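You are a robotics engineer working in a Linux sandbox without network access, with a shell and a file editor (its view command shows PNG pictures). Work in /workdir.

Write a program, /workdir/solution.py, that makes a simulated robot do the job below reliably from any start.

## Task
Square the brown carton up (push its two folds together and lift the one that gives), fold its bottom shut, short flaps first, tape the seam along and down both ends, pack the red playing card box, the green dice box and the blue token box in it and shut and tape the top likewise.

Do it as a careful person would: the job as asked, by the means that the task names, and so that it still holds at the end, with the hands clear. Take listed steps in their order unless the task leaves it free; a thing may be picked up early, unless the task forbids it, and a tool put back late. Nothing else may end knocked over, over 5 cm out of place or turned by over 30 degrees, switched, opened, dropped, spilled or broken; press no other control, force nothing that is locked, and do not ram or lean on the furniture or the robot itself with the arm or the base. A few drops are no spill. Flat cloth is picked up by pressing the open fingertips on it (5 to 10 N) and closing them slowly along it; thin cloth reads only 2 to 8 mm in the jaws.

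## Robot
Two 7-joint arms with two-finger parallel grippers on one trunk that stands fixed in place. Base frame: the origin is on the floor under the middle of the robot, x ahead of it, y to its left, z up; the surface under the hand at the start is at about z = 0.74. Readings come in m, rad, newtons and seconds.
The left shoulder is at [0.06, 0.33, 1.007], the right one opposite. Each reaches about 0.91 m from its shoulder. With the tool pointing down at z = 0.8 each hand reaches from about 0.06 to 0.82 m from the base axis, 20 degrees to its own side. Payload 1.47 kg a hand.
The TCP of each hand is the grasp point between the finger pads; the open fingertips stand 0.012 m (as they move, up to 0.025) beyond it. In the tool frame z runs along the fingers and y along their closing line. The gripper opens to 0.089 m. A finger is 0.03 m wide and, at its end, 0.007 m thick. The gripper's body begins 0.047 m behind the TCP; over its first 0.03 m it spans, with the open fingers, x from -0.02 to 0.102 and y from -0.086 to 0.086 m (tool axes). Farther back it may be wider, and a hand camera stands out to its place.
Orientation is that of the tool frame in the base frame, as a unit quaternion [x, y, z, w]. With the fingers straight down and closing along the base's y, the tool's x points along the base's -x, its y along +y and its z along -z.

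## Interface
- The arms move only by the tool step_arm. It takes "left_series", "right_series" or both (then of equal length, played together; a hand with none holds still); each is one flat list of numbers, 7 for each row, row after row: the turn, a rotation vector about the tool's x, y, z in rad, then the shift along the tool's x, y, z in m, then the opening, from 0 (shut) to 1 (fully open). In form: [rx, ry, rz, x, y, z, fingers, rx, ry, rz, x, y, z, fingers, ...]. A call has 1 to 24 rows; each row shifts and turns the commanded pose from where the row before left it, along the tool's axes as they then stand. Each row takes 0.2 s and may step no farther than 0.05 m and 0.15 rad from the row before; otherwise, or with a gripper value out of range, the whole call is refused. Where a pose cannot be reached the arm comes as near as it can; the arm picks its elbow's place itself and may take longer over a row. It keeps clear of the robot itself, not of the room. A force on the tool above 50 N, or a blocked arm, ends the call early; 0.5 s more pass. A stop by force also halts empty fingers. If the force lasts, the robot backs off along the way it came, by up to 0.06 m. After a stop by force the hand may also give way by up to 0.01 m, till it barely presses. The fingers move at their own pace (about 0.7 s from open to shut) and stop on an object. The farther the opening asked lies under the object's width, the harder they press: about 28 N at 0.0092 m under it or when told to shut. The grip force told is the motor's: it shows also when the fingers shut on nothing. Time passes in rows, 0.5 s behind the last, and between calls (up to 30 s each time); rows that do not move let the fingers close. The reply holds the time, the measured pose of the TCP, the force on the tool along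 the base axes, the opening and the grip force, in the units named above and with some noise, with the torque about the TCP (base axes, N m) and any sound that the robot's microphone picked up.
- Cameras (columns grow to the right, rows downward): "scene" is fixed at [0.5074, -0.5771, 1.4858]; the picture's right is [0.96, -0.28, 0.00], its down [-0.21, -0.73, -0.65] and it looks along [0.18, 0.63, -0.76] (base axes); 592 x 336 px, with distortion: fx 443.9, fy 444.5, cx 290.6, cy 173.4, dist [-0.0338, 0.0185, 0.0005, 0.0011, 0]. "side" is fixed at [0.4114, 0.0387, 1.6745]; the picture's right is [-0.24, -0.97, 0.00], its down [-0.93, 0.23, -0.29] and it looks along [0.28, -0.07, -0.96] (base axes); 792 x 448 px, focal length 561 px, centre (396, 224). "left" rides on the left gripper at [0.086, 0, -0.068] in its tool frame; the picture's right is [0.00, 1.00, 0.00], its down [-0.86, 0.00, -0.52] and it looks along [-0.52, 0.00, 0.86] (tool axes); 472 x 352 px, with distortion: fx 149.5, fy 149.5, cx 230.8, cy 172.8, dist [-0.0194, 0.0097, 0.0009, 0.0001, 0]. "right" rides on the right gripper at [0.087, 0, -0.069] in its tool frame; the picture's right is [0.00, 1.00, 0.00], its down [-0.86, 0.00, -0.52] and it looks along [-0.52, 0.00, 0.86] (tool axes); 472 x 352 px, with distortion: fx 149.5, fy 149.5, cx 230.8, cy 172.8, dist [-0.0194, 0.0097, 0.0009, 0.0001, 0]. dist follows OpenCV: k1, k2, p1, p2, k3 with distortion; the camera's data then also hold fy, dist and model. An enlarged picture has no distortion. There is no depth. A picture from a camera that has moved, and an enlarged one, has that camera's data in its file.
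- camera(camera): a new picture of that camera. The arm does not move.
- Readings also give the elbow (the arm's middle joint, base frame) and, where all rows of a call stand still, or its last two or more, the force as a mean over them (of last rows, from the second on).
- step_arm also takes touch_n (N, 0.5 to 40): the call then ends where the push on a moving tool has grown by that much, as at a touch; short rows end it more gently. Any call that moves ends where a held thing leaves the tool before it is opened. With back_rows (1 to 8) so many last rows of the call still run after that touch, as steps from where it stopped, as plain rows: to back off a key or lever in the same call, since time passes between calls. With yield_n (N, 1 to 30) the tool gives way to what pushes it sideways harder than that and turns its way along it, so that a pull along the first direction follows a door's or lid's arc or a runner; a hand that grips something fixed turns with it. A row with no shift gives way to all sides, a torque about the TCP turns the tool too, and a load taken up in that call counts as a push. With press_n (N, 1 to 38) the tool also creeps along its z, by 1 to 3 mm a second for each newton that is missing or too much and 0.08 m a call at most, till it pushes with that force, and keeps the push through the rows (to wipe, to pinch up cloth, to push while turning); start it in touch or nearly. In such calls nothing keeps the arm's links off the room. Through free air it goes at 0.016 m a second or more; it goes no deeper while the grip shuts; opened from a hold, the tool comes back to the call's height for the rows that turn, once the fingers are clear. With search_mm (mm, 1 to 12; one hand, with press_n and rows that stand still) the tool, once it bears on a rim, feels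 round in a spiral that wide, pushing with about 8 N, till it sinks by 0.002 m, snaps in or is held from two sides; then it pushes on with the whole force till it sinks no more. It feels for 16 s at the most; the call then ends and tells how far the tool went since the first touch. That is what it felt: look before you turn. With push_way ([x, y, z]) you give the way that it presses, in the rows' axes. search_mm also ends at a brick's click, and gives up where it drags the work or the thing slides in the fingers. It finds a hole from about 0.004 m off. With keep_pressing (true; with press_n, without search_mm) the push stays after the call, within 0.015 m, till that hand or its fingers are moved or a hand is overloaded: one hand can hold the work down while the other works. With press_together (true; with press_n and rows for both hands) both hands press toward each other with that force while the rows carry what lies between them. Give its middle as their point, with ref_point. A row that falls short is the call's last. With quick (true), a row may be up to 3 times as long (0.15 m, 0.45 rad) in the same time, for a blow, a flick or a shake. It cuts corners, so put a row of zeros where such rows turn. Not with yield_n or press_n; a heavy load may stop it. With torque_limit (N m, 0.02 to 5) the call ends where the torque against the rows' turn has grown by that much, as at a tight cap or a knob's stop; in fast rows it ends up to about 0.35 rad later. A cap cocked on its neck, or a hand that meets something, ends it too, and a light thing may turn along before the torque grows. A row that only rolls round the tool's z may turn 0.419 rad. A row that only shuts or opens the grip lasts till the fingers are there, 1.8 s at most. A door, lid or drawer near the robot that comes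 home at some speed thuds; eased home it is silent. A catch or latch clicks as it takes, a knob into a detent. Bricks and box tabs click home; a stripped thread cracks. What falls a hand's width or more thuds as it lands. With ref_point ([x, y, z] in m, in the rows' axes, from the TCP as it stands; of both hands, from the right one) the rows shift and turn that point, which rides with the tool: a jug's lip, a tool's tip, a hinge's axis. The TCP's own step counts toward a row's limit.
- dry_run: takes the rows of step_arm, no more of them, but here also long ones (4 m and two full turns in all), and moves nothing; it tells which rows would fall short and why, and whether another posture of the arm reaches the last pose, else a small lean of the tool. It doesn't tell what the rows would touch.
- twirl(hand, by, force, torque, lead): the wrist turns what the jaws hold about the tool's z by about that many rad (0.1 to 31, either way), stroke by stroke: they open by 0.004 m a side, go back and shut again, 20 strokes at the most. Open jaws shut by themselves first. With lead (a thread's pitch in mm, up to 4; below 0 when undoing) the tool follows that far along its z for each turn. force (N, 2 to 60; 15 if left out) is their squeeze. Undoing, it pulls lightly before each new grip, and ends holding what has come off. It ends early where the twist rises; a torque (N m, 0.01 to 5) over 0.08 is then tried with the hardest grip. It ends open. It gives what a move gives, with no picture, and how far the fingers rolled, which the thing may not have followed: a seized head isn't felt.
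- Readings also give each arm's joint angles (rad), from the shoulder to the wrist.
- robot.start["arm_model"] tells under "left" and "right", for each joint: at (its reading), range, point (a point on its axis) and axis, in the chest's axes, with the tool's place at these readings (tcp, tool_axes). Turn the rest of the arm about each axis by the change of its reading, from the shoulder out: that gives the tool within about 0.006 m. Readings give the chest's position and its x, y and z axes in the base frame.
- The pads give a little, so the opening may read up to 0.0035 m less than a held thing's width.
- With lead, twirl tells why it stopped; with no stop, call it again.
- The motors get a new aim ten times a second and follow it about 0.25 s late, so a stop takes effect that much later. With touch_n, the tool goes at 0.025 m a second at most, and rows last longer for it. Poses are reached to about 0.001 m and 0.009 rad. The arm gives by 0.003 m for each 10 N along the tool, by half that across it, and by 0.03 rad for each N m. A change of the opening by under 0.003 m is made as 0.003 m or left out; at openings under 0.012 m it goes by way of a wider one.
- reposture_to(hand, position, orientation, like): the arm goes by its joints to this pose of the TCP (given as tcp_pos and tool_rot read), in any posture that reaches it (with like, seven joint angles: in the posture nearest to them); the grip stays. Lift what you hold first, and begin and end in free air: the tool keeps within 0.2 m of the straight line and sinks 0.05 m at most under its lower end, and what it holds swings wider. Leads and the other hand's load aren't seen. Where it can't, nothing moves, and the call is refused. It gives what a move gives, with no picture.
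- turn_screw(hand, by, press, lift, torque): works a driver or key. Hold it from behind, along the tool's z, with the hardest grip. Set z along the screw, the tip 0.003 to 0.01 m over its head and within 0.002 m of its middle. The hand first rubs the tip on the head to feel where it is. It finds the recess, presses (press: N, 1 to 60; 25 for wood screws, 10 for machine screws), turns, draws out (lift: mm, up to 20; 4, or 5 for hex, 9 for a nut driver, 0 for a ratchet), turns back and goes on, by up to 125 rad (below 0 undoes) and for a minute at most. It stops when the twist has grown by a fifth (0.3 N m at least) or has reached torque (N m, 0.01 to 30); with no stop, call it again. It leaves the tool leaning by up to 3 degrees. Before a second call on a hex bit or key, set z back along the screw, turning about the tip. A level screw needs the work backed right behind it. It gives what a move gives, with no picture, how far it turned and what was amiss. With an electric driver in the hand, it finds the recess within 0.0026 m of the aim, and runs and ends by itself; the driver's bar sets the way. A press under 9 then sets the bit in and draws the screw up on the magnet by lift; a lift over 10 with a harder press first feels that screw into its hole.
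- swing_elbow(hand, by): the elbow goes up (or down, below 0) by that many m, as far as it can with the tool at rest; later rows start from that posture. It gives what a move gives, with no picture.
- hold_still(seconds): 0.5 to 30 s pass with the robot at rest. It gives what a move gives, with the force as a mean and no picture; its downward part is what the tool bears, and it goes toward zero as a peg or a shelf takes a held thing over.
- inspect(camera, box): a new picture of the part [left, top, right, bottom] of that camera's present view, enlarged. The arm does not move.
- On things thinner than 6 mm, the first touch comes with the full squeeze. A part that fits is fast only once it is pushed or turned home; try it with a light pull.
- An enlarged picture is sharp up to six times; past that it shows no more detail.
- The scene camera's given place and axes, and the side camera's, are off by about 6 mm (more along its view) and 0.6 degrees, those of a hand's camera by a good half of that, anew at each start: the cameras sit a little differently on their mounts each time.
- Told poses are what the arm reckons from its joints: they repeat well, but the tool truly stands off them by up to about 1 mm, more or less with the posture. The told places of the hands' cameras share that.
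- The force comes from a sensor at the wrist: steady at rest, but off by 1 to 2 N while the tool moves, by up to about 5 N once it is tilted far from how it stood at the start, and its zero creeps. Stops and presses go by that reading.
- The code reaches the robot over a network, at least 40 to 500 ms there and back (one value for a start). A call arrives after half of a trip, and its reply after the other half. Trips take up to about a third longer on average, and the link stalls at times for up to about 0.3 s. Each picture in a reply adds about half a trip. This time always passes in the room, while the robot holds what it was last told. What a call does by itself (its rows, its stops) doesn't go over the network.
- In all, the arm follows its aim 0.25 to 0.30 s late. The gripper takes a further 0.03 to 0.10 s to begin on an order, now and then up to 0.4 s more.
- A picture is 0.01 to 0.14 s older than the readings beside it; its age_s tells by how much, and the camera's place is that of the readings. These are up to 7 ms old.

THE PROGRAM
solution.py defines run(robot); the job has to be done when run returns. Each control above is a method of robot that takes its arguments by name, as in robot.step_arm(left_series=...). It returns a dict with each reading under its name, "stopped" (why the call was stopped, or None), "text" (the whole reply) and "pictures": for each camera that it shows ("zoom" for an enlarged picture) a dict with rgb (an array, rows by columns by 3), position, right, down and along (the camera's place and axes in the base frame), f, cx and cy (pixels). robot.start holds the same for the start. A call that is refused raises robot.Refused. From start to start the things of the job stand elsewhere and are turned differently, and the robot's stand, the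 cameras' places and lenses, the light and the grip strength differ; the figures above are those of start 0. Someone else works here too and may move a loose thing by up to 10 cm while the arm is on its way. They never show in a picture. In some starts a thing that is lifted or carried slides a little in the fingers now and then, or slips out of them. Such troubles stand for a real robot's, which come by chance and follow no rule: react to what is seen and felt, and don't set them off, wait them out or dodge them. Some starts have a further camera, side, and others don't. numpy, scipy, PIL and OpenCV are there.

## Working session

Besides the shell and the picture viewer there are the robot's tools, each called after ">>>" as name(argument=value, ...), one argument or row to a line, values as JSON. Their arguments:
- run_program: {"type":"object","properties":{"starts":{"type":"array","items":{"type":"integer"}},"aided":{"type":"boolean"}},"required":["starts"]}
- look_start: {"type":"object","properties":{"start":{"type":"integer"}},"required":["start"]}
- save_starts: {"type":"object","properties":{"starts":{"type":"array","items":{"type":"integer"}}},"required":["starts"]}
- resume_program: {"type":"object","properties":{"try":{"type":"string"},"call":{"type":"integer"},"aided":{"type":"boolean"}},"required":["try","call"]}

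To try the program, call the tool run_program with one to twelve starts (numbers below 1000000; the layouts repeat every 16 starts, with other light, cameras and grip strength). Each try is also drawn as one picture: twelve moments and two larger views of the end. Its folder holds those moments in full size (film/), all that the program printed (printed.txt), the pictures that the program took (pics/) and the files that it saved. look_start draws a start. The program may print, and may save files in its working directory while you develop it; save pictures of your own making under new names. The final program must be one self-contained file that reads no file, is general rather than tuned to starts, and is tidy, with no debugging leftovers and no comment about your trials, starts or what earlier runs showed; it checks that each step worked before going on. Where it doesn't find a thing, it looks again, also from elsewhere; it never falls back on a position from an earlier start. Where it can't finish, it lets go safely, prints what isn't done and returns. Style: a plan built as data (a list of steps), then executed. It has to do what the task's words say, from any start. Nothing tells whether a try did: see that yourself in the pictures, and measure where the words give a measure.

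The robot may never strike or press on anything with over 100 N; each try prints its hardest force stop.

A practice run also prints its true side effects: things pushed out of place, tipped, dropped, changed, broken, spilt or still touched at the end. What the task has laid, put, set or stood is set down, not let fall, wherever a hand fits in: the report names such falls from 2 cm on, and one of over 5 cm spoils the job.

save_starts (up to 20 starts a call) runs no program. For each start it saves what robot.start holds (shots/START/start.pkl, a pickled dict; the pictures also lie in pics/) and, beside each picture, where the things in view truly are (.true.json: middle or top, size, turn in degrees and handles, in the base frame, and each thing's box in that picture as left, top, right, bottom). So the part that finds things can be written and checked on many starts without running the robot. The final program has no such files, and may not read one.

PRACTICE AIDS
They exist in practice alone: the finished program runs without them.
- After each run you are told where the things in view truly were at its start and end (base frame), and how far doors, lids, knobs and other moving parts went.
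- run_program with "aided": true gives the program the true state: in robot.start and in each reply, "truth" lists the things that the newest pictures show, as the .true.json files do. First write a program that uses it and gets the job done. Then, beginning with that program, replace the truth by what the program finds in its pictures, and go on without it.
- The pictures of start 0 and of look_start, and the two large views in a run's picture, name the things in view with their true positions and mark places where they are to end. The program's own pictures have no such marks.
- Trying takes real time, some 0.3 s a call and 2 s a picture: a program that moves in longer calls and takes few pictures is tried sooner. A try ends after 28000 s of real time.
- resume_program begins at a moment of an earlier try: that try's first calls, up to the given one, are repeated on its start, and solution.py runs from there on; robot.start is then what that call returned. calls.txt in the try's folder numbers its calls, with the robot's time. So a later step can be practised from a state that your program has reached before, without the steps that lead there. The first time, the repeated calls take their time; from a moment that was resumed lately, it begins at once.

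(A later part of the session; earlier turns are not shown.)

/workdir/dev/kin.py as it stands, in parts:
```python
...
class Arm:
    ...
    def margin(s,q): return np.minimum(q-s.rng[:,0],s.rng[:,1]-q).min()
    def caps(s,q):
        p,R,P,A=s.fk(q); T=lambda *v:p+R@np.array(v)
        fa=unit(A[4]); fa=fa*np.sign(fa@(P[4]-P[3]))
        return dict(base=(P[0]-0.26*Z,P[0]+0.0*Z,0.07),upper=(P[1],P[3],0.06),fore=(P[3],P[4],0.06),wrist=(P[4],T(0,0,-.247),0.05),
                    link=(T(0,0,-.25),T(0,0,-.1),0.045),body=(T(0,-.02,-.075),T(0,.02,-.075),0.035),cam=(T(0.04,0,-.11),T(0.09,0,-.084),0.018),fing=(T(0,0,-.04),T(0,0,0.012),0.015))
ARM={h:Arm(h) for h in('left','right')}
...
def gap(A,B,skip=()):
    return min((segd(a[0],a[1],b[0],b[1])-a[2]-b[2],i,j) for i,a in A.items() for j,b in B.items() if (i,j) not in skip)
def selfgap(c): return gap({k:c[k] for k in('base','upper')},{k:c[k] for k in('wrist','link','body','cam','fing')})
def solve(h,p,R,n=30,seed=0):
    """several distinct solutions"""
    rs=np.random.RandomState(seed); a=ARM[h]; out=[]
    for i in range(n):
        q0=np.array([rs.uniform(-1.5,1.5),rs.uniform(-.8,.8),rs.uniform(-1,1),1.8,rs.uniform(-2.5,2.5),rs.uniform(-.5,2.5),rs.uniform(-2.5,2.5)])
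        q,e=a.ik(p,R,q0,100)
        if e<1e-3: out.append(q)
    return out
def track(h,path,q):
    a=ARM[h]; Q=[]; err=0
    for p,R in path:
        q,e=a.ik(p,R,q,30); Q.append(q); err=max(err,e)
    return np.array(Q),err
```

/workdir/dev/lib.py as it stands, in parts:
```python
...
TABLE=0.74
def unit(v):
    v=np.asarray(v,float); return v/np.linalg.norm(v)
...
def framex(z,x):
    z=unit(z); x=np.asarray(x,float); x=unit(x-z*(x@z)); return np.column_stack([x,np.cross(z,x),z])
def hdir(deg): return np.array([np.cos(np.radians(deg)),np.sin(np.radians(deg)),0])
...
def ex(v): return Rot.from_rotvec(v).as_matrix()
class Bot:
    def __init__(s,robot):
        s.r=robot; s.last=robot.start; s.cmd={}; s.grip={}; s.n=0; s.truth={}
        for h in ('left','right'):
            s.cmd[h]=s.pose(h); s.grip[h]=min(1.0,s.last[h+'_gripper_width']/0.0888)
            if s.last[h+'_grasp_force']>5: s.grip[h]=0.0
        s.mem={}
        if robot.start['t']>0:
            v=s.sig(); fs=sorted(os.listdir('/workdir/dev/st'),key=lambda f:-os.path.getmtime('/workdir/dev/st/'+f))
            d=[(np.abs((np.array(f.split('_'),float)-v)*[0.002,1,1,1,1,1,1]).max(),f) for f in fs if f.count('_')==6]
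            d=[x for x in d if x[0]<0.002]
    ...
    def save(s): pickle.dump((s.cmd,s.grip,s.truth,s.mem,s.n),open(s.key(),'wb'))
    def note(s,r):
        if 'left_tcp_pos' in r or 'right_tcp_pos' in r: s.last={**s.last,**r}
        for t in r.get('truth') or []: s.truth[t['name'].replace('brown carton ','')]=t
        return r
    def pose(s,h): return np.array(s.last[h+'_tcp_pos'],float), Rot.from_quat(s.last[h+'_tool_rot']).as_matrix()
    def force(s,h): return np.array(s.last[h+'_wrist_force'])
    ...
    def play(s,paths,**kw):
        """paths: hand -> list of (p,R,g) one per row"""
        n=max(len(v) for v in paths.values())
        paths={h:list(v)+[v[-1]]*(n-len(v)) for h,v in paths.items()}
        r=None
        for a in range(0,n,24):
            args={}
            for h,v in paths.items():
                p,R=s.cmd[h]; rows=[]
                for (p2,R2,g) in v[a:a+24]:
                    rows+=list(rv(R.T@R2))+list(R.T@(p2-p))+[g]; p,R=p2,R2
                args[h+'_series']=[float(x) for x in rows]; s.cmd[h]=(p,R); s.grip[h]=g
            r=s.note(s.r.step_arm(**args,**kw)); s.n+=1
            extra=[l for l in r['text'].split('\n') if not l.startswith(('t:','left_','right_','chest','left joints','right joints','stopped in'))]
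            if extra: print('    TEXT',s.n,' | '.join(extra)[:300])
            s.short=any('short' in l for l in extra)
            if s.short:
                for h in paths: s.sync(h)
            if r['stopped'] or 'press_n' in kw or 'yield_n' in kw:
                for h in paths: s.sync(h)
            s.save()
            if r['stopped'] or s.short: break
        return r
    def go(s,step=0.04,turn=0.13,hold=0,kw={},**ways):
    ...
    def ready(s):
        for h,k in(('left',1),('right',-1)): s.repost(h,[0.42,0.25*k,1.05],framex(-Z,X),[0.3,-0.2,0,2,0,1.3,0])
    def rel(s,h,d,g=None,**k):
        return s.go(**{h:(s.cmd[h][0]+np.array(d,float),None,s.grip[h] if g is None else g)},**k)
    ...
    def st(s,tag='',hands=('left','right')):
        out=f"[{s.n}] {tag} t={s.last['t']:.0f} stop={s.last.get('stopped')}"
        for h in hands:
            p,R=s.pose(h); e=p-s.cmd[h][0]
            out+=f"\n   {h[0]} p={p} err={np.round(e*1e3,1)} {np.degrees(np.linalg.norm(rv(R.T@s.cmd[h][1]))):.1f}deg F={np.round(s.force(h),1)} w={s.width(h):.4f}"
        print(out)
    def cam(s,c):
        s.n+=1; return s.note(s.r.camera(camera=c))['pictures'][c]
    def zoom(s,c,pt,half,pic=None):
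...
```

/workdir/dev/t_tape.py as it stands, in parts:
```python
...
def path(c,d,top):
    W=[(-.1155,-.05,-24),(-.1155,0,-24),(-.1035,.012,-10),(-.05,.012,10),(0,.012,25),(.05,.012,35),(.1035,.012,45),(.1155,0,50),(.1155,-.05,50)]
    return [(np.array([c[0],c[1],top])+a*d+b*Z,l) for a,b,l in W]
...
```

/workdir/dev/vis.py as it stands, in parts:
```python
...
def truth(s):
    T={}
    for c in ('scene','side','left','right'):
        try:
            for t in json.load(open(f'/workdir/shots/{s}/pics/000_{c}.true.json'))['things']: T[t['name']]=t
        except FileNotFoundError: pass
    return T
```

>>> resume_program(
  try="024_start9",
  call=34,
  aided=true,
)

```text
start 9: the program ran to its end; ended at 111 s after 18 calls; force stops 0; side effects: none; picture: runs/025_start9/film.png
truly, at the start (base frame, m): brown carton middle [0.554, -0.09, 0.742], turned -97.0 degrees; red playing card box middle [0.437, 0.085, 0.75], turned 177.0 degrees; brown carton inside top [0.515, -0.085, 0.813], turned -97.0 degrees; green dice box middle [0.586, 0.078, 0.758], turned -167.0 degrees; blue token box middle [0.704, 0.138, 0.756], turned 75.0 degrees; brown carton back wall middle [0.536, -0.229, 0.751], turned to 178.0 degrees (shut 90.0, open 0.0); brown carton back bottom flap middle [0.455, -0.219, 0.751], turned to 0.0 degrees (shut 90.0, open 0.0); brown carton back top flap middle [0.616, -0.24, 0.751], turned to 0.0 degrees (shut 90.0, open 0.0); brown carton right top flap middle [0.609, -0.269, 0.744], turned to -0.0 degrees (shut 90.0, open 0.0); brown carton left wall middle [0.558, -0.06, 0.748], turned to 2.0 degrees (shut 90.0, open 0.0); brown carton front bottom flap middle [0.473, -0.08, 0.742], turned to 0.0 degrees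 (shut 90.0, open 0.0); brown carton front top flap middle [0.635, -0.101, 0.742], turned to 0.0 degrees (shut 90.0, open 0.0); brown carton left bottom flap middle [0.481, -0.05, 0.748], turned to 0.0 degrees (shut 90.0, open 0.0); brown carton left top flap middle [0.635, -0.07, 0.748], turned to 0.0 degrees (shut 90.0, open 0.0); red tape gun middle [0.72, -0.455, 0.769], turned -10.0 degrees; valve spool middle [0.561, -0.615, 0.764], turned -87.0 degrees
truly, at the end (base frame, m): brown carton middle [0.545, -0.135, 0.742], turned -97.0 degrees; red playing card box middle [0.437, 0.085, 0.75], turned 177.0 degrees; green dice box middle [0.586, 0.078, 0.758], turned -167.0 degrees; blue token box middle [0.704, 0.138, 0.756], turned 75.0 degrees; brown carton back wall middle [0.546, -0.129, 0.885], turned to 87.8 degrees (shut 90.0, open 0.0); brown carton right wall middle [0.534, -0.233, 0.814], turned to 92.2 degrees (shut 90.0, open 0.0); brown carton back top flap middle [0.627, -0.139, 0.885], turned to 0.0 degrees (shut 90.0, open 0.0); brown carton back bottom flap middle [0.465, -0.12, 0.885], turned to 0.0 degrees (shut 90.0, open 0.0); brown carton right top flap middle [0.61, -0.242, 0.814], turned to -0.0 degrees (shut 90.0, open 0.0); brown carton right bottom flap middle [0.457, -0.224, 0.814], turned to -0.0 degrees (shut 90.0, open 0.0); brown carton front top flap middle [0.626, -0.145, 0.742], turned to 0.5 degrees (shut 90.0, open 0.0); brown carton left wall middle [0.558, -0.031, 0.814], turned to 92.2 degrees (shut 90.0, open 0.0); brown carton front bottom flap middle [0.465, -0.125, 0.742], turned to 0.0 degrees (shut 90.0, open 0.0); brown carton left top flap middle [0.635, -0.04, 0.814], turned to -0.0 degrees (shut 90.0, open 0.0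); brown carton left bottom flap middle [0.481, -0.022, 0.814], turned to -0.0 degrees (shut 90.0, open 0.0); red tape gun middle [0.72, -0.455, 0.769], turned -10.0 degrees
truly, parts that move: brown carton back wall turns from 90 (shut) to 0 (open) degrees: 178 at the start, 45 to 178 on the way, 87.8 at the end; brown carton back bottom flap turns from 90 (shut) to 0 (open) degrees: 0 at the start, 0 to 0 on the way, 0 at the end; brown carton back top flap turns from 90 (shut) to 0 (open) degrees: 0 at the start, 0 to 0 on the way, 0 at the end; brown carton right top flap turns from 90 (shut) to 0 (open) degrees: -0 at the start, -0 to -0 on the way, -0 at the end; brown carton left wall turns from 90 (shut) to 0 (open) degrees: 2 at the start, 2 to 135 on the way, 92.2 at the end; brown carton front bottom flap turns from 90 (shut) to 0 (open) degrees: 0 at the start, 0 to 0 on the way, 0 at the end; brown carton front top flap turns from 90 (shut) to 0 (open) degrees: 0 at the start, 0 to 0.5 on the way, 0.5 at the end; brown carton left bottom flap turns from 90 (shut) to 0 (open) degrees: 0 at the start, 0 to 0 on the way, -0 at the end
[61.7     0.5708  0.1136  0.9616  0.5422 -0.1676  0.8879]
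35 135 [0.1 0.1] [3.1 9.5] [-221.7  200.2   10.1] [ -0.4 104.5  -0.3] 135.0 -0.002 0 
36 145 [-0.1 -0.3] [11.4 35.7] [-221.3  200.8   10.1] [-15.6 104.1   0.5] 135.0 -0.017 0 
37 130 [ 0.  -0.3] [-0.4  0.8] [-221.6  200.4   10.2] [  7.5 108.2  -0.4] 133.0 0.002 0 
38 110 [ 0.  -0.1] [-0.7  2.4] [-221.6  200.5   10.2] [ 49.9 133.6  -0.2] 112.9 0.003 0 
39 100 [ 0.1 -0.2] [-0.9  3.8] [-221.7  200.5   10.2] [ 73.3 140.4  -0.2] 103.1 0.003 0 
40 90 [ 0.  -0.2] [-0.5  3.1] [-221.7  200.5   10.2] [ 98.  143.1  -0.4] 92.8 0.003 0 
41 85 [ 0.  -0.1] [-0.2  4.6] [-221.6  200.5   10.1] [110.6 143.3  -0.2] 87.6 0.003 0 
42 off [ 0.  -0.1] [-0.2 -0.2] [-221.7  200.5   10.2] [109.7 151.8  -0.2] 86.6 0.003 0 
44 on top [-0.4 -0.4] [0.6 9.9] [-224.5  200.6   10.2] [ 71.7 147.1  -0.1] 87.0 0.0 0 
45 110 [-0.3 -0.3] [-2.2  6.7] [-224.5  200.6   10.2] [ 14.3 137.6   0.1] 111.0 0.0 0 
46 145 [-0.4 -0.3] [10.3 34.4] [-224.3  200.6   10.1] [-48.4 105.4  -0. ] 135.0 -0.014 0 
47 110 [-0.3 -0.3] [-1.3  2.9] [-224.5  200.5   10.2] [ 16.2 136.   -0.1] 112.9 0.006 0 
48 90 [-0.3 -0.3] [-0.6  7.3] [-224.5  200.6   10.2] [ 63.8 146.9  -0.1] 92.8 0.006 0 
49 off [-0.3 -0.3] [-0.2 -0.3] [-224.6  200.4   10.1] [ 64.8 152.7  -0.3] 92.2 0.006 0 
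50 rest [-0.3 -0.3] [-0.2 -0.3] [-224.6  200.4   10.1] [ 64.8 152.7  -0.3] 92.2 0.006 0
```

```bash
cd /workdir
cat > dev/sk.py <<'E'
from lib import *
def cs(a): return np.cos(np.radians(a)),np.sin(np.radians(a))
def cpose(b):
    """carton centre, u, v, h from the truth"""
    T=b.truth; c=lambda k:np.array(T[k]['centre']); ts=b.mem.get('seen',{})
    new=max(ts.values()); fresh=[k for k in T if ts.get(k)==new]
    L={'brown carton':(0,-.07175,0),'back wall':(0,.07175,0),'left wall':(-.10175,0,0),'right wall':(.10175,0,0)}
    A=[];B=[]
    for k,p in L.items():
        if k in fresh: A.append(p); B.append(c(k))
    for w,(a,v,hh) in dict(front=(0,-.07175,.0455),back=(0,.07175,.0455),left=(-.10175,0,.041),right=(.10175,0,.041)).items():
        for e,s in(('top',1),('bottom',-1)):
            k=f'{w} {e} flap'
            if k in fresh: A.append((a,v,s*hh)); B.append(T[k]['pivot'])
    A=np.array(A)*[1,1,-1]; B=np.array(B); r=Rot.align_vectors(B-B.mean(0),A-A.mean(0))[0].as_matrix()
    cc=B.mean(0)-r@A.mean(0); res=np.abs(A@r.T+cc-B).max()
    if res>0.004: print('   cpose residual',res,len(A))
    return cc,r[:,0],r[:,1],-r[:,2]
def flaps(b,e=None):
    ts=b.mem['seen']; new=max(ts.values())
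    return ' '.join(f"{k[:1]}{k.split()[1][0]}={t['now']}{'' if ts[k]==new else '?'}" for k,t in sorted(b.truth.items()) if 'now' in t and k!='back wall' and k!='right wall' and (e is None or e in k or 'wall' in k))
def show(b,tag,e=None):
    c,u,v,h=cpose(b)
    print(b.n,tag,'L',np.round(b.force('left'),1),'R',np.round(b.force('right'),1),'c',np.round(c,3),'yaw %.1f'%np.degrees(np.arctan2(u[1],u[0])),'h',np.round(h,2),flaps(b,e),(b.last['stopped'] or '')[:50])
def tipz(g): return 0.0245-0.0122*g**2
def roll(b,c,u,half,z0,z1,ang,c1=None,beta=35,az0=None,g=0.65,reach=(0.116,0.0735),bite=0.004):
    """squeeze across u (pointing to the right hand) and roll the top away from the robot by ang"""
    f=np.cross(Z,u); az0=-ang/2 if az0 is None else az0; c=np.array([c[0],c[1],TABLE+z0]); c1=c if c1 is None else c1
    def hands(cc,az,gap):
        e=Z*cs(az)[0]+f*cs(az)[1]; out={}
        for hd,s in(('left',-1),('right',1)):
            R=framex(-s*u*cs(beta)[0]-e*cs(beta)[1],e); out[hd]=(cc+s*u*(half+gap)-R@np.array([0.015,0,tipz(g)]),R,g)
        return out
    def go(seq,**k): return b.go(left=[x['left'] for x in seq],right=[x['right'] for x in seq],**k)
    go([hands(c+0.12*Z,az0,0.06)]); b.st('pre'); go([hands(c,az0,0.025)],step=0.03); go([hands(c,az0,0.002),hands(c,az0,-bite)],step=0.006,hold=1); show(b,'squeezed')
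    seq=[hands(c+0.015*Z,az0,-bite)]
    for a in np.linspace(0,ang,13)[1:]:
        k=a/ang; zz=max(z0*cs(a)[0]+z1*cs(a)[1],0)+0.015 if ang<=90 else 0.16
        cc=c*(1-k)+c1*k; seq.append(hands(np.array([cc[0],cc[1],TABLE+zz]),az0+a,-bite))
    go(seq,step=0.02,turn=0.14); show(b,'rolled')
    c1=np.array([c1[0],c1[1],TABLE+z1]); go([hands(c1,az0+ang,-bite)],step=0.004,hold=1); show(b,'down')
    go([hands(c1,az0+ang,0.003),hands(c1,az0+ang,0.03),hands(c1+0.1*Z,az0+ang,0.07)],step=0.02); show(b,'free')
def flap_tool(c,out,half,zh,phi,r,tilt,g,gap=0.0):
    """finger pressing the flap whose hinge is at c+half*out, height zh, folded in by phi"""
    co,si=cs(phi); along=Z*co-out*si; n=out*co+Z*si
    R=framex(-Z*cs(tilt)[0]-out*cs(tilt)[1],out)
    tip=np.array([c[0],c[1],zh])+half*out+r*along+n*(0.00175+gap+0.015*abs(R[:,0]@n))
    return tip-R[:,2]*tipz(g),R,g
E
python3 - <<'E'
s=open('dev/lib.py').read()
s=s.replace("""        for t in r.get('truth') or []: s.truth[t['name'].replace('brown carton ','')]=t
""","""        for t in r.get('truth') or []:
            k=t['name'].replace('brown carton ',''); s.truth[k]=t; s.mem.setdefault('seen',{})[k]=s.last['t']
""")
s=s.replace("        s.n+=1; return s.note(s.r.camera(camera=c))['pictures'][c]","        s.n+=1; r=s.note(s.r.camera(camera=c))['pictures'][c]; s.save(); return r")
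open('dev/lib.py','w').write(s)
E
cat > solution.py <<'E'
import sys,time; sys.path.insert(0,'/workdir/dev')
from sk import *
def run(robot):
    b=Bot(robot)
    b.rel('right',0.1*Z); b.cam('scene'); b.ready()
    c,u,v,h=cpose(b); show(b,'start'); u=unit(u*[1,1,0])
    roll(b,c,u,0.1035,0.0735,0.116,90)
    b.cam('scene'); c,u,v,h=cpose(b); u=unit(u*[1,1,0]); zh=TABLE+0.116+0.041
    def both(phi,gap=0,r=0.048): return dict(left=flap_tool(c,-u,0.10175,zh,phi,r,20,0.45,gap),right=flap_tool(c,u,0.10175,zh,phi,r,20,0.45,gap))
    def sweep(a0,a1):
        S=[both(a) for a in np.linspace(a0,a1,int(abs(a1-a0)/10)+1)]
        b.go(left=[s['left'] for s in S],right=[s['right'] for s in S],step=0.01,hold=2); show(b,a1,'bottom')
    b.go(**both(0,0.02,0.09)); b.go(**both(0,0.01))
    sweep(0,20); sweep(20,50); sweep(50,90); sweep(90,120); sweep(120,100); sweep(100,80); sweep(80,60);  sweep(60,40)
    b.go(**both(40,0.05)); show(b,'off','bottom'); b.cam('left'); b.cam('scene')
E
```

```text
(no output)
```

>>> resume_program(
  try="025_start9",
  call=49,
  aided=true,
)

```text
start 9: the program ran to its end; ended at 143 s after 24 calls; force stops 0; side effects: none; picture: runs/026_start9/film.png
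truly, at the start (base frame, m): brown carton middle [0.554, -0.09, 0.742], turned -97.0 degrees; red playing card box middle [0.437, 0.085, 0.75], turned 177.0 degrees; brown carton inside top [0.515, -0.085, 0.813], turned -97.0 degrees; green dice box middle [0.586, 0.078, 0.758], turned -167.0 degrees; blue token box middle [0.704, 0.138, 0.756], turned 75.0 degrees; brown carton back wall middle [0.536, -0.229, 0.751], turned to 178.0 degrees (shut 90.0, open 0.0); brown carton back bottom flap middle [0.455, -0.219, 0.751], turned to 0.0 degrees (shut 90.0, open 0.0); brown carton back top flap middle [0.616, -0.24, 0.751], turned to 0.0 degrees (shut 90.0, open 0.0); brown carton right top flap middle [0.609, -0.269, 0.744], turned to -0.0 degrees (shut 90.0, open 0.0); brown carton left wall middle [0.558, -0.06, 0.748], turned to 2.0 degrees (shut 90.0, open 0.0); brown carton front bottom flap middle [0.473, -0.08, 0.742], turned to 0.0 degrees (shut 90.0, open 0.0); brown carton front top flap middle [0.635, -0.101, 0.742], turned to 0.0 degrees (shut 90.0, open 0.0); brown carton left bottom flap middle [0.481, -0.05, 0.748], turned to 0.0 degrees (shut 90.0, open 0.0); brown carton left top flap middle [0.635, -0.07, 0.748], turned to 0.0 degrees (shut 90.0, open 0.0); red tape gun middle [0.72, -0.455, 0.769], turned -10.0 degrees; valve spool middle [0.561, -0.615, 0.764], turned -87.0 degrees
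truly, at the end (base frame, m): brown carton middle [0.477, -0.12, 0.856], turned -97.0 degrees; red playing card box middle [0.437, 0.085, 0.75], turned 177.0 degrees; brown carton inside top [0.548, -0.129, 0.896], turned -97.0 degrees; green dice box middle [0.586, 0.078, 0.758], turned -167.0 degrees; blue token box middle [0.704, 0.138, 0.756], turned 75.0 degrees; brown carton left bottom flap middle [0.557, -0.059, 0.916], turned to 60.5 degrees (shut 90.0, open 0.0); brown carton right bottom flap middle [0.539, -0.198, 0.913], turned to 64.8 degrees (shut 90.0, open 0.0); brown carton left wall middle [0.561, -0.028, 0.856], turned to 90.0 degrees (shut 90.0, open 0.0); brown carton right wall middle [0.535, -0.23, 0.856], turned to 90.0 degrees (shut 90.0, open 0.0); brown carton front bottom flap middle [0.476, -0.12, 0.938], turned to -1.1 degrees (shut 90.0, open 0.0); brown carton back bottom flap middle [0.619, -0.138, 0.938], turned to 0.0 degrees (shut 90.0, open 0.0); brown carton back wall middle [0.619, -0.138, 0.856], turned to 90.0 degrees (shut 90.0, open 0.0); brown carton left top flap middle [0.561, -0.028, 0.779], turned to -0.0 degrees (shut 90.0, open 0.0); brown carton right top flap middle [0.535, -0.23, 0.779], turned to -0.0 degrees (shut 90.0, open 0.0); brown carton front top flap middle [0.477, -0.12, 0.775], turned to 1.2 degrees (shut 90.0, open 0.0); brown carton back top flap middle [0.619, -0.138, 0.775], turned to 0.2 degrees (shut 90.0, open 0.0)
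truly, parts that move: brown carton back wall turns from 90 (shut) to 0 (open) degrees: 178 at the start, 45 to 178 on the way, 90 at the end; brown carton back bottom flap turns from 90 (shut) to 0 (open) degrees: 0 at the start, 0 to 0 on the way, 0 at the end; brown carton back top flap turns from 90 (shut) to 0 (open) degrees: 0 at the start, 0 to 1 on the way, 0.2 at the end; brown carton right top flap turns from 90 (shut) to 0 (open) degrees: -0 at the start, -0 to -0 on the way, -0 at the end; brown carton left wall turns from 90 (shut) to 0 (open) degrees: 2 at the start, 2 to 135 on the way, 90 at the end; brown carton front bottom flap turns from 90 (shut) to 0 (open) degrees: 0 at the start, -1.1 to 0 on the way, -1.1 at the end; brown carton front top flap turns from 90 (shut) to 0 (open) degrees: 0 at the start, 0 to 1.3 on the way, 1.2 at the end; brown carton left bottom flap turns from 90 (shut) to 0 (open) degrees: 0 at the start, 0 to 115.7 on the way, 60.5 at the end
52 start L [-0.1 -0.1  0. ] R [-0.3  0.5 -0.2] c [ 0.546 -0.132  0.814] yaw -96.8 h [ 0.99 -0.12  0.  ] bb=0.0 bt=0.0 fb=0.0 ft=0.5 lb=-0.0 lt=-0.0 lw=92.3 rb=-0.0 rt=-0.0 
[53] pre t=110 stop=None
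   l p=[0.5688 0.0546 0.9321] err=[-0.   0.  -0.6] 0.2deg F=[0.3 0.3 0.8] w=0.0580
   r p=[ 0.5238 -0.319   0.9323] err=[-0.2 -0.4 -0.4] 0.3deg F=[ 1.2 -0.9  1.5] w=0.0580
55 squeezed L [0.1 8.8 2. ] R [ 0.6 -8.8  2.4] c [ 0.548 -0.132  0.814] yaw -96.8 h [ 0.99 -0.12  0.  ] bb=0.0 bt=0.0 fb=0.0 ft=0.5 lb=-0.0 lt=-0.0 lw=89.9 rb=-0.0 rt=-0.0 
56 rolled L [0.5 9.2 1.1] R [  0.  -10.1   1.3] c [ 0.548 -0.132  0.868] yaw -97.0 h [-0.01 -0.   -1.  ] bb=0.0 bt=0.0 fb=0.0 ft=0.5 lb=-0.0 lt=-0.0 lw=90.7 rb=-0.0 rt=-0.0 
57 down L [-0.5  9.6  5.3] R [  0.7 -11.1   6.5] c [ 0.548 -0.133  0.856] yaw -97.2 h [-0. -0. -1.] bb=0.0 bt=0.6 fb=0.0 ft=0.5 lb=-0.0 lt=-0.0 lw=90.5 rb=-0.0 rt=-0.0 
58 free L [-0.1  0.7  0.7] R [ 0.6 -1.9  1.6] c [ 0.547 -0.132  0.856] yaw -97.1 h [-0. -0. -1.] bb=0.0 bt=0.2 fb=0.0 ft=0.9 lb=-0.0 lt=-0.0 lw=90.3 rb=-0.0 rt=-0.0 stopped in row 3 (left hand): the held thing left 
62 20 L [ 0.3  5.6 -0.7] R [ 0.  -5.4 -0.4] c [ 0.549 -0.132  0.859] yaw -97.5 h [-0.   -0.01 -1.  ] bb=0.0 fb=0.0 lb=20.7 lw=90.4 rb=18.2 
63 50 L [0.5 3.4 1.4] R [-0.3 -4.5  1.2] c [ 0.549 -0.129  0.856] yaw -97.4 h [-0. -0. -1.] bb=0.0 fb=0.0 lb=53.1 lw=90.2 rb=48.6 
64 90 L [1.  2.6 3.6] R [-0.1 -3.2  5.9] c [ 0.55  -0.129  0.856] yaw -97.3 h [ 0. -0. -1.] bb=0.0 fb=-0.7 lb=89.4 lw=90.2 rb=90.0 
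65 120 L [0.7 0.3 4.1] R [0.3 0.1 4.8] c [ 0.549 -0.129  0.856] yaw -97.3 h [-0. -0. -1.] bb=0.0 fb=-1.1 lb=115.7 lw=90.2 rb=123.5 
66 100 L [-0.6 -1.7  2.3] R [1.  2.3 2.2] c [ 0.548 -0.129  0.856] yaw -97.3 h [-0. -0. -1.] bb=0.0 fb=-1.1 lb=100.7 lw=90.1 rb=105.6 
67 80 L [0.2 0.5 1.2] R [0.3 0.2 1.6] c [ 0.548 -0.129  0.856] yaw -97.3 h [-0. -0. -1.] bb=0.0 fb=-1.1 lb=84.0 lw=90.1 rb=85.4 
68 60 L [0.4 0.6 0.2] R [ 0.6 -0.2 -0.2] c [ 0.548 -0.129  0.856] yaw -97.3 h [-0. -0. -1.] bb=0.0 fb=-1.1 lb=64.3 lw=90.0 rb=64.8 
69 40 L [ 0.   0.2 -0.4] R [ 0.6  0.  -0.1] c [ 0.548 -0.129  0.856] yaw -97.3 h [-0. -0. -1.] bb=0.0 fb=-1.1 lb=60.5 lw=90.0 rb=64.8 
70 off L [ 0.2  0.4 -0.3] R [ 0.8  0.3 -0.3] c [ 0.548 -0.129  0.856] yaw -97.3 h [-0. -0. -1.] bb=0.0 fb=-1.1 lb=60.5 lw=90.0 rb=64.8
```

```bash
cd /workdir
cat > dev/t_tape.py <<'E'
from kin import *
import multiprocessing as mp
def gun_pose(roller,d,lean,tilt=0,gg=-0.058,cam=1):
    g=-(Z*np.cos(np.radians(lean))+d*np.sin(np.radians(lean))); z=np.cross(d,Z); w=-z; n=np.cross(w,g)
    G=np.column_stack([g,n,w]); t=np.radians(tilt)
    return np.array(roller)+G@(np.array([gg,-.016,.0025])-ROLLER), framex(z*np.cos(t)+g*np.sin(t),cam*g), G
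def path(c,d,top):
    W=[(-.1155,-.05,-24),(-.1155,0,-24),(-.1035,.012,-12),(-.07,.012,-4),(-.035,.012,5),(0,.012,14),(.035,.012,24),(.07,.012,34),(.1035,.012,44),(.1155,0,48),(.1155,-.05,48)]
    return [(np.array([c[0],c[1],top])+a*d+b*Z,l) for a,b,l in W]
def best(c,yaw,tilt,top,cam):
    d=hdir(yaw); W=path(c,d,top); PP=[gun_pose(r,d,l,tilt,cam=cam) for r,l in W]; best=(-1,)
    for rev in (1,-1):
      for q in solve('right',*PP[::rev][0][:2],n=5):
        Q,e=track('right',[x[:2] for x in PP[::rev]],q); Q=Q[::rev]
        if e>2e-3: continue
        m=min(ARM['right'].margin(q) for q in Q); sg=9; jump=np.abs(np.diff(Q,axis=0)).max()
        for q,(r,l),(p,R,G) in zip(Q,W,PP):
            cp=ARM['right'].caps(q); gun={'h':(r+G@(np.array([-.14,-.016,0])-ROLLER),r+G@(np.array([-.03,-.016,0])-ROLLER),0.02)}
            sg=min(sg,selfgap(cp)[0],gap(gun,{k:cp[k] for k in('base','upper','fore')})[0])
        sc=min(m/4,sg,0.1)-max(0,jump-0.5)*0.1
        if sc>best[0]: best=(sc,m,sg,jump,Q)
    return best
SP=[(0.44,-0.32),(0.44,-0.15),(0.55,-0.25),(0.6,-0.05),(0.5,-0.05)]
def job(a):
    yaw,tilt=a; return f'{yaw:4d} {tilt:2d} '+' '.join('%5.0f'%max(-99,1e3*min(max(best(c,yaw,tilt,top,cam)[0] for cam in(1,-1)) for top in(0.84,0.905))) for c in SP)
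if __name__=='__main__':
    for l in mp.Pool(2).imap(job,[(y,t) for y in (75,90,105,120,150,180,210,240,270) for t in (0,25,45)]): print(l,flush=True)
E
cd dev; time OMP_NUM_THREADS=1 python3 t_tape.py
```

```text
  75  0     2   -36     1   100    39
  75 25    78   -99    90   -99    45
  75 45    86     9   100   -99   -99
  90  0     7     1    15    23    43
  90 25    71    64   100    38    81
  90 45   100    78   100   -99   -99
 105  0   -10    34    14    72    11
 105 25    67   100   100    51   100
 105 45    85   100   100   100   100
 120  0   -99    25   -99    77    27
 120 25    34   100   100    70   100
 120 45    61   100   100   100   100
 150  0   -32   -99   -99    81     2
 150 25   -99    24    -9   100   100
 150 45   -99    41   -99   -99   100
 180  0   -11     2   -99   -99    25
 180 25   -11   -99   -99   -99   -99
 180 45   -99   -99   -99   -99   -99
 210  0   -99    32   -99   -99   -99
 210 25   -99   -99   -99   -99   -99
 210 45   -99   -99   -99   -99   -99
 240  0   -99   -99   -99   -99   -99
 240 25   -99   -99   -99   -99   -99
 240 45   -99   -99   -99   -99   -99
 270  0   -99   -99   -99   -99   -99
 270 25   -99   -99   -99   -99   -99
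 270 45   -99   -99   -99   -99   -99
real	2m19.852s
user	4m28.921s
sys	0m0.158s
```

```bash
cd /workdir
cat >> dev/sk.py <<'E'
TAU=35
def gunG(d,lean):
    g=-(Z*cs(lean)[0]+d*cs(lean)[1]); w=-np.cross(d,Z); return np.column_stack([g,np.cross(w,g),w])
def gun_hand(G,roller):
    g,w=G[:,0],G[:,2]
    return np.array(roller)+G@(GRIP-ROLLER), framex(-w*cs(TAU)[0]+g*cs(TAU)[1],g)
def gun_pose(roller,d,lean): return gun_hand(gunG(d,lean),roller)
def take_gun(b):
    T=b.truth['red tape gun']; g=hdir(T['yaw']); G=np.column_stack([g,np.cross(Z,g),Z]); C=np.array(T['centre']); b.mem['gun']=(C,G)
    p,R=gun_hand(G,C+G@ROLLER)
    b.go(right=(p+0.15*Z,R,0.6)); b.go(right=(p,R,0.6),step=0.02); b.jaw(right=0)
    b.rel('right',0.02*Z,step=0.01); b.rel('right',0.23*Z); print('gun',b.truth['red tape gun'], b.last['right_torque'],b.last['right_grasp_force'],b.q('right'))
def long_tool(c,out,side,zh,phi,r,off,gap=0.0,lean=30):
    co,si=cs(phi); along=Z*co-out*si; n=out*co+Z*si
    R=framex(-Z*cs(lean)[0]-side*cs(lean)[1],out*np.sign(out[0]))
    tip=np.array([c[0],c[1],zh])+0.07175*out+off*side+r*along+n*(0.00175+gap+0.015*abs(R[:,0]@n)+0.006*abs(R[:,1]@n))
    return tip-R[:,2]*0.0245,R,0
def fold_long(b,c,u,zh,e):
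    f=np.cross(Z,u)
    def both(phi,gap=0,r=0.05,rl=None,lead=0): return dict(left=long_tool(c,-f,-u,zh,phi,rl or r,0.035,gap),right=long_tool(c,f,u,zh,min(90,phi+lead),r,0.025,gap))
    def go(S,**k): b.go(left=[s['left'] for s in S],right=[s['right'] for s in S],**k)
    go([both(0,0.03,0.14)]); go([both(0,0.015)],step=0.03)
    for a0,a1 in((0,30),(30,60),(60,80)):
        go([both(a) for a in np.arange(a0,a1+1,10)],step=0.01,hold=2); show(b,a1,e)
    go([both(83,rl=0.06,lead=7),both(87,rl=0.0715,lead=7),both(90,-0.002,rl=0.0715)],step=0.006,hold=2); show(b,'shut',e)
    b.rel('left',-0.005*Z,step=0.003,hold=2); show(b,'press',e)
    b.rel('right',0.1*Z+0.05*u); show(b,'right off',e)
E
cat > solution.py <<'E'
import sys,time; sys.path.insert(0,'/workdir/dev')
from sk import *
def run(robot):
    b=Bot(robot)
    b.go(left=(b.cmd['left'][0]+[0,0.05,0.08],None),right=(b.cmd['right'][0]+[0,-0.05,0.08],None))
    b.cam('scene'); c,u,v,h=cpose(b); u=unit(u*[1,1,0]); zh=TABLE+0.116+0.0455
    fold_long(b,c,u,zh,'bottom')
    b.cam('scene'); b.cam('right')
    take_gun(b)
    b.cam('scene'); c,u,v,h=cpose(b); u=unit(u*[1,1,0]); d=-u; top=zh+0.00175; b.mem['tp']=(c,d,top)
    P=lambda a,z: np.array([c[0],c[1],top+z])+a*d
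    b.go(right=gun_pose(P(-0.17,0.05),d,-26)); b.st('near'); print(b.q('right'))
    b.go(right=gun_pose(P(-0.135,-0.05),d,-26),hold=2); b.st('wall'); print(b.q('right'), b.truth['red tape gun'])
    b.cam('scene')
E
```

```text
(no output)
```

>>> resume_program(
  try="026_start9",
  call=70,
  aided=true,
)

```text
start 9: the program ran to its end; ended at 176 s after 21 calls; force stops 3, the hardest at 61 N; side effects: tt spool0 was pushed out of place; picture: runs/027_start9/film.png
truly, at the start (base frame, m): brown carton middle [0.554, -0.09, 0.742], turned -97.0 degrees; red playing card box middle [0.437, 0.085, 0.75], turned 177.0 degrees; brown carton inside top [0.515, -0.085, 0.813], turned -97.0 degrees; green dice box middle [0.586, 0.078, 0.758], turned -167.0 degrees; blue token box middle [0.704, 0.138, 0.756], turned 75.0 degrees; brown carton back wall middle [0.536, -0.229, 0.751], turned to 178.0 degrees (shut 90.0, open 0.0); brown carton back bottom flap middle [0.455, -0.219, 0.751], turned to 0.0 degrees (shut 90.0, open 0.0); brown carton back top flap middle [0.616, -0.24, 0.751], turned to 0.0 degrees (shut 90.0, open 0.0); brown carton right top flap middle [0.609, -0.269, 0.744], turned to -0.0 degrees (shut 90.0, open 0.0); brown carton left wall middle [0.558, -0.06, 0.748], turned to 2.0 degrees (shut 90.0, open 0.0); brown carton front bottom flap middle [0.473, -0.08, 0.742], turned to 0.0 degrees (shut 90.0, open 0.0); brown carton front top flap middle [0.635, -0.101, 0.742], turned to 0.0 degrees (shut 90.0, open 0.0); brown carton left bottom flap middle [0.481, -0.05, 0.748], turned to 0.0 degrees (shut 90.0, open 0.0); brown carton left top flap middle [0.635, -0.07, 0.748], turned to 0.0 degrees (shut 90.0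, open 0.0); red tape gun middle [0.72, -0.455, 0.769], turned -10.0 degrees; valve spool middle [0.561, -0.615, 0.764], turned -87.0 degrees
truly, at the end (base frame, m): brown carton middle [0.496, -0.112, 0.856], turned -130.0 degrees; red playing card box middle [0.437, 0.085, 0.75], turned 177.0 degrees; brown carton inside top [0.551, -0.158, 0.896], turned -130.0 degrees; green dice box middle [0.586, 0.078, 0.758], turned -167.0 degrees; blue token box middle [0.704, 0.138, 0.756], turned 75.0 degrees; brown carton front bottom flap middle [0.497, -0.112, 0.938], turned to 1.2 degrees (shut 90.0, open 0.0); brown carton left bottom flap middle [0.598, -0.103, 0.917], turned to 59.0 degrees (shut 90.0, open 0.0); brown carton right bottom flap middle [0.507, -0.21, 0.912], turned to 67.4 degrees (shut 90.0, open 0.0); brown carton left wall middle [0.617, -0.079, 0.856], turned to 90.6 degrees (shut 90.0, open 0.0); brown carton back bottom flap middle [0.607, -0.202, 0.938], turned to 1.3 degrees (shut 90.0, open 0.0); brown carton front top flap middle [0.496, -0.111, 0.775], turned to -1.0 degrees (shut 90.0, open 0.0); brown carton right wall middle [0.487, -0.235, 0.856], turned to 90.6 degrees (shut 90.0, open 0.0); brown carton back wall middle [0.608, -0.203, 0.856], turned to 89.4 degrees (shut 90.0, open 0.0); brown carton left top flap middle [0.617, -0.079, 0.779], turned to -0.0 degrees (shut 90.0, open 0.0); brown carton right top flap middle [0.486, -0.235, 0.779], turned to -0.0 degrees (shut 90.0, open 0.0); brown carton back top flap middle [0.607, -0.202, 0.775], turned to 1.5 degrees (shut 90.0, open 0.0)
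truly, parts that move: brown carton back wall turns from 90 (shut) to 0 (open) degrees: 178 at the start, 87.2 to 178 on the way, 89.4 at the end; brown carton back bottom flap turns from 90 (shut) to 0 (open) degrees: 0 at the start, 0 to 5 on the way, 1.3 at the end; brown carton back top flap turns from 90 (shut) to 0 (open) degrees: 0 at the start, 0 to 1.5 on the way, 1.5 at the end; brown carton right top flap turns from 90 (shut) to 0 (open) degrees: -0 at the start, -0 to -0 on the way, -0 at the end; brown carton left wall turns from 90 (shut) to 0 (open) degrees: 2 at the start, 2 to 92.8 on the way, 90.6 at the end; brown carton front bottom flap turns from 90 (shut) to 0 (open) degrees: 0 at the start, -1.1 to 6.5 on the way, 1.2 at the end; brown carton front top flap turns from 90 (shut) to 0 (open) degrees: 0 at the start, -2.4 to 1.1 on the way, -1 at the end; brown carton left bottom flap turns from 90 (shut) to 0 (open) degrees: 0 at the start, 0 to 112.8 on the way, 59 at the end
 7.1] R [ 28.  -21.8  -0.6] c [ 0.551 -0.136  0.86 ] yaw -108.1 h [ 0.05 -0.02 -1.  ] bb=5.0 fb=6.5 lb=59.3 lw=90.4 rb=67.7 
    TEXT 75 stops so far: 1, the hardest at 59 N
75 60 L [-1.4  1.1 -0.6] R [ 2.7 -1.5 -0.8] c [ 0.549 -0.14   0.859] yaw -112.4 h [ 0.03 -0.01 -1.  ] bb=4.7 fb=6.3 lb=59.4 lw=90.4 rb=67.8 stopped in row 5 (left hand): the force on the too
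    TEXT 76 stops so far: 2, the hardest at 61 N
76 80 L [-1.   1.  -0.5] R [ 1.9 -1.7 -0.4] c [ 0.549 -0.145  0.857] yaw -121.0 h [ 0.  0. -1.] bb=4.7 fb=6.0 lb=59.5 lw=90.4 rb=67.5 stopped in row 6 (left hand): the force on the too
    TEXT 77 stops so far: 3, the hardest at 61 N
77 shut L [-1.5  2.4  0.1] R [ 2.4 -2.5 -0.5] c [ 0.552 -0.149  0.856] yaw -123.3 h [-0. -0. -1.] bb=4.7 fb=6.3 lb=59.6 lw=90.4 rb=67.5 stopped in row 8 (left hand): the force on the too
    TEXT 78 stops so far: 3, the hardest at 61 N
78 press L [-2.7  2.5  2.9] R [ 3.5 -2.9 -0.7] c [ 0.552 -0.149  0.857] yaw -123.2 h [ 0. -0. -1.] bb=4.8 fb=6.3 lb=59.6 lw=90.4 rb=67.5 
    TEXT 79 stops so far: 3, the hardest at 61 N
79 right off L [0.3 0.7 0. ] R [1.1 0.2 0.2] c [ 0.552 -0.157  0.856] yaw -129.7 h [-0. -0. -1.] bb=1.3 fb=1.2 lb=59.0 lw=90.6 rb=67.4 
    TEXT 82 stops so far: 3, the hardest at 61 N
    TEXT 83 stops so far: 3, the hardest at 61 N
    TEXT 84 stops so far: 3, the hardest at 61 N
    TEXT 85 stops so far: 3, the hardest at 61 N
    TEXT 86 stops so far: 3, the hardest at 61 N
gun {'name': 'red tape gun', 'centre': [0.722, -0.451, 0.784], 'size': [0.307, 0.125, 0.058], 'yaw': -10.0, 'tilt': 6, 'foot_top_z': [0.738, 0.83], 'handles': [[0.627, -0.452, 0.794]]} [-0.16, -0.14, -0.1] 19.6 [ 0.988  0.302 -1.274  1.997  0.642  0.51  -0.49 ]
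    TEXT 88 stops so far: 3, the hardest at 61 N
[88] near t=173 stop=None
   l p=[ 0.5002 -0.0699  0.9666] err=[ 0.3 -0.9 -0.2] 0.2deg F=[-0.1  0.7  0.2] w=0.0000
   r p=[ 0.3652 -0.3777  1.117 ] err=[-0.6  0.  -0.4] 0.3deg F=[-0.5  1.5  0. ] w=0.0000
[ 2.73   1.471 -2.77   2.967  0.302  0.602 -2.524]
    TEXT 89 stops so far: 3, the hardest at 61 N
[89] wall t=176 stop=None
   l p=[ 0.5001 -0.0699  0.9666] err=[ 0.2 -0.9 -0.2] 0.2deg F=[0.1 0.5 0.2] w=0.0000
   r p=[ 0.388  -0.351   1.0176] err=[-0.1 -0.2  0.2] 0.3deg F=[-0.8  1.5  0.3] w=0.0000
[ 3.04   1.253 -2.979  3.157 -0.686  0.333 -1.627] {'name': 'red tape gun', 'centre': [0.722, -0.451, 0.784], 'size': [0.307, 0.125, 0.058], 'yaw': -10.0, 'tilt': 6, 'foot_top_z': [0.738, 0.83], 'handles': [[0.627, -0.452, 0.794]]}
```

View /workdir/runs/027_start9/film.png

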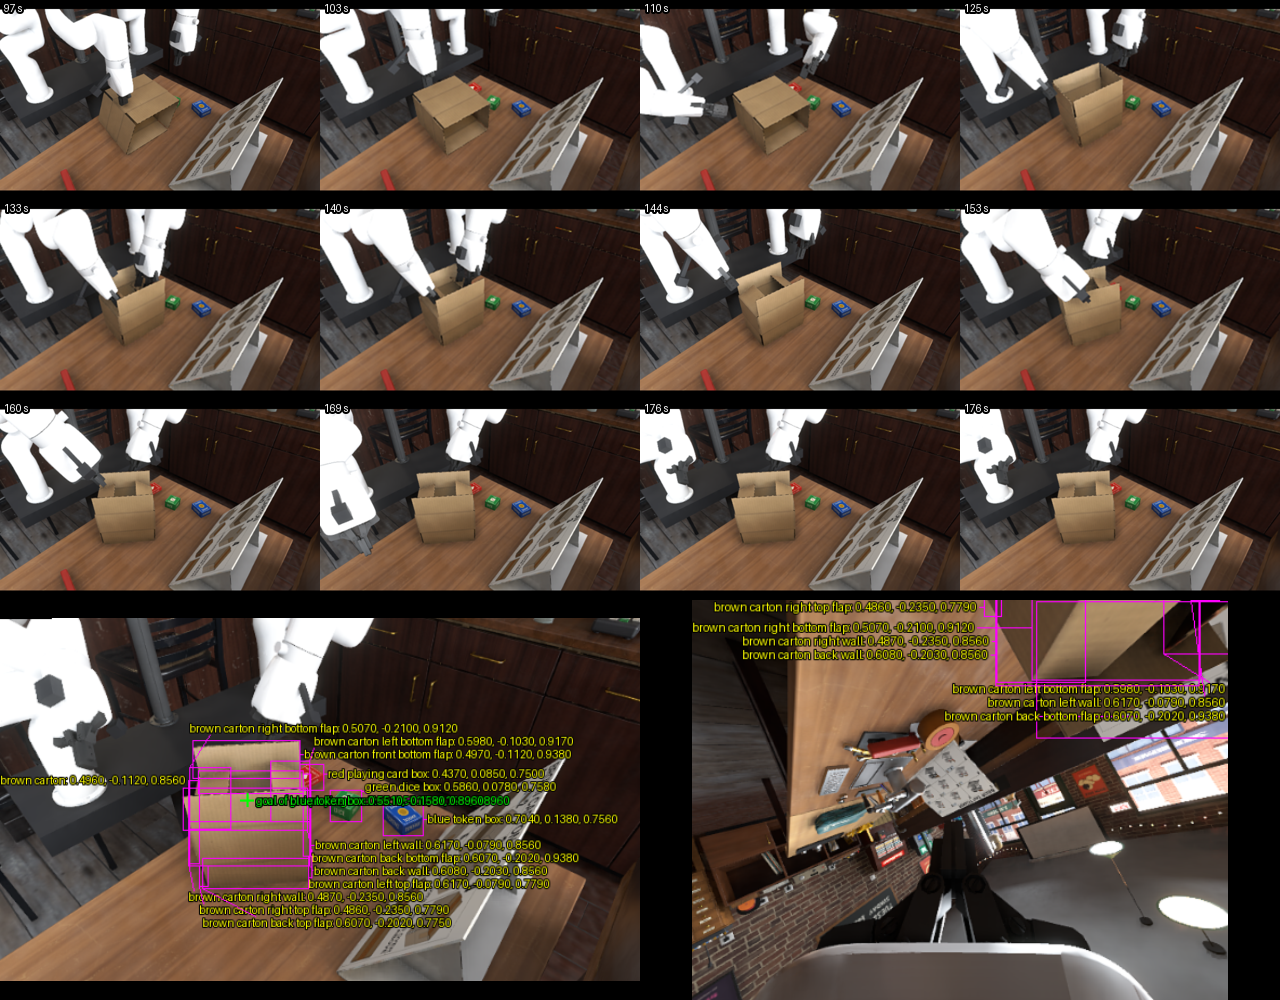

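```bash
cd /workdir; head -12 runs/027_start9/printed.txt | cut -c1-250; ls runs/027_start9/film runs/027_start9/pics | tr '\n' ' '; tail -22 runs/027_start9/calls.txt | tr '\n' ';'
```

```text
74 30 L [-28.4  20.7   7.1] R [ 28.  -21.8  -0.6] c [ 0.551 -0.136  0.86 ] yaw -108.1 h [ 0.05 -0.02 -1.  ] bb=5.0 fb=6.5 lb=59.3 lw=90.4 rb=67.7 
    TEXT 75 stops so far: 1, the hardest at 59 N
75 60 L [-1.4  1.1 -0.6] R [ 2.7 -1.5 -0.8] c [ 0.549 -0.14   0.859] yaw -112.4 h [ 0.03 -0.01 -1.  ] bb=4.7 fb=6.3 lb=59.4 lw=90.4 rb=67.8 stopped in row 5 (left hand): the force on the too
    TEXT 76 stops so far: 2, the hardest at 61 N
76 80 L [-1.   1.  -0.5] R [ 1.9 -1.7 -0.4] c [ 0.549 -0.145  0.857] yaw -121.0 h [ 0.  0. -1.] bb=4.7 fb=6.0 lb=59.5 lw=90.4 rb=67.5 stopped in row 6 (left hand): the force on the too
    TEXT 77 stops so far: 3, the hardest at 61 N
77 shut L [-1.5  2.4  0.1] R [ 2.4 -2.5 -0.5] c [ 0.552 -0.149  0.856] yaw -123.3 h [-0. -0. -1.] bb=4.7 fb=6.3 lb=59.6 lw=90.4 rb=67.5 stopped in row 8 (left hand): the force on the too
    TEXT 78 stops so far: 3, the hardest at 61 N
78 press L [-2.7  2.5  2.9] R [ 3.5 -2.9 -0.7] c [ 0.552 -0.149  0.857] yaw -123.2 h [ 0. -0. -1.] bb=4.8 fb=6.3 lb=59.6 lw=90.4 rb=67.5 
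    TEXT 79 stops so far: 3, the hardest at 61 N
79 right off L [0.3 0.7 0. ] R [1.1 0.2 0.2] c [ 0.552 -0.157  0.856] yaw -129.7 h [-0. -0. -1.] bb=1.3 fb=1.2 lb=59.0 lw=90.6 rb=67.4 
    TEXT 82 stops so far: 3, the hardest at 61 N
runs/027_start9/film: 00_97s.png 01_103s.png 02_110s.png 03_125s.png 04_133s.png 05_140s.png 06_144s.png 07_153s.png 08_160s.png 09_169s.png 10_176s.png 11_176s.png  runs/027_start9/pics: 099_scene.json 099_scene.png 109_scene.json 109_scene.png 110_right.json 110_right.png 117_scene.json 117_scene.png 120_scene.json 120_scene.png 70 142.3 s step_arm;71 144.3 s step_arm;72 144.4 s camera;73 147.9 s step_arm;74 149.5 s step_arm;75 151.6 s step_arm;76 153.1 s step_arm;77 154.8 s step_arm;78 156.8 s step_arm;79 158.3 s step_arm;80 159.5 s step_arm;81 159.7 s camera;82 159.8 s camera;83 162.0 s step_arm;84 164.2 s step_arm;85 165.5 s step_arm;86 166.7 s step_arm;87 168.5 s step_arm;88 168.6 s camera;89 173.2 s step_arm;90 175.6 s step_arm;91 175.8 s camera;
```

```bash
cd /workdir
python3 - <<'E'
s=open('dev/lib.py').read()
s=s.replace("""            if r['stopped'] or s.short: break
""","""            if r['stopped'] and 'touch_n' not in kw and 'torque_limit' not in kw and s.strict: s.st('ABORT'); s.cam('scene'); raise SystemExit
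            if r['stopped'] or s.short: break
""").replace("class Bot:\n","class Bot:\n    strict=True\n").replace("'right joints','stopped in'","'right joints','stopped in','stops so far'")
open('dev/lib.py','w').write(s)
s=open('dev/sk.py').read()
s=s.replace("def hands(cc,az,gap):","def hands(cc,az,gap,g=g):").replace("go([hands(c1,az0+ang,0.003),hands(c1,az0+ang,0.03),hands(c1+0.1*Z,az0+ang,0.07)],step=0.02)","b.strict=False; go([hands(c1,az0+ang,0.004,g+.1)],step=0.004); b.strict=True; go([hands(c1,az0+ang,0.03),hands(c1+0.1*Z,az0+ang,0.07)],step=0.02)")
open('dev/sk.py','w').write(s)
E
cat > solution.py <<'E'
import sys,time; sys.path.insert(0,'/workdir/dev')
from sk import *
def run(robot):
    b=Bot(robot)
    c,u,v,h=cpose(b); u=unit(u*[1,1,0]); zh=TABLE+0.116+0.041
    def both(phi,gap=0,r=0.045):
        t=np.interp(phi,[90,150],[20,10]); return dict(left=flap_tool(c,-u,0.10175,zh,phi,r,t,0.45,gap),right=flap_tool(c,u,0.10175,zh,phi,r,t,0.45,gap))
    def sweep(a0,a1):
        S=[both(a) for a in np.linspace(a0,a1,int(abs(a1-a0)/10)+1)]
        b.go(left=[s['left'] for s in S],right=[s['right'] for s in S],step=0.01,hold=2); show(b,a1,'bottom')
    for i in range(2): b.note(robot.hold_still(seconds=8)); show(b,'held','bottom')
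    sweep(120,55); sweep(55,135); sweep(135,145); sweep(145,55); sweep(55,145); sweep(145,155);  sweep(155,165); sweep(165,60)
    b.go(**both(40,0.05)); show(b,'off','bottom'); b.note(robot.hold_still(seconds=20)); show(b,'later','bottom')
E
```

```text
(no output)
```

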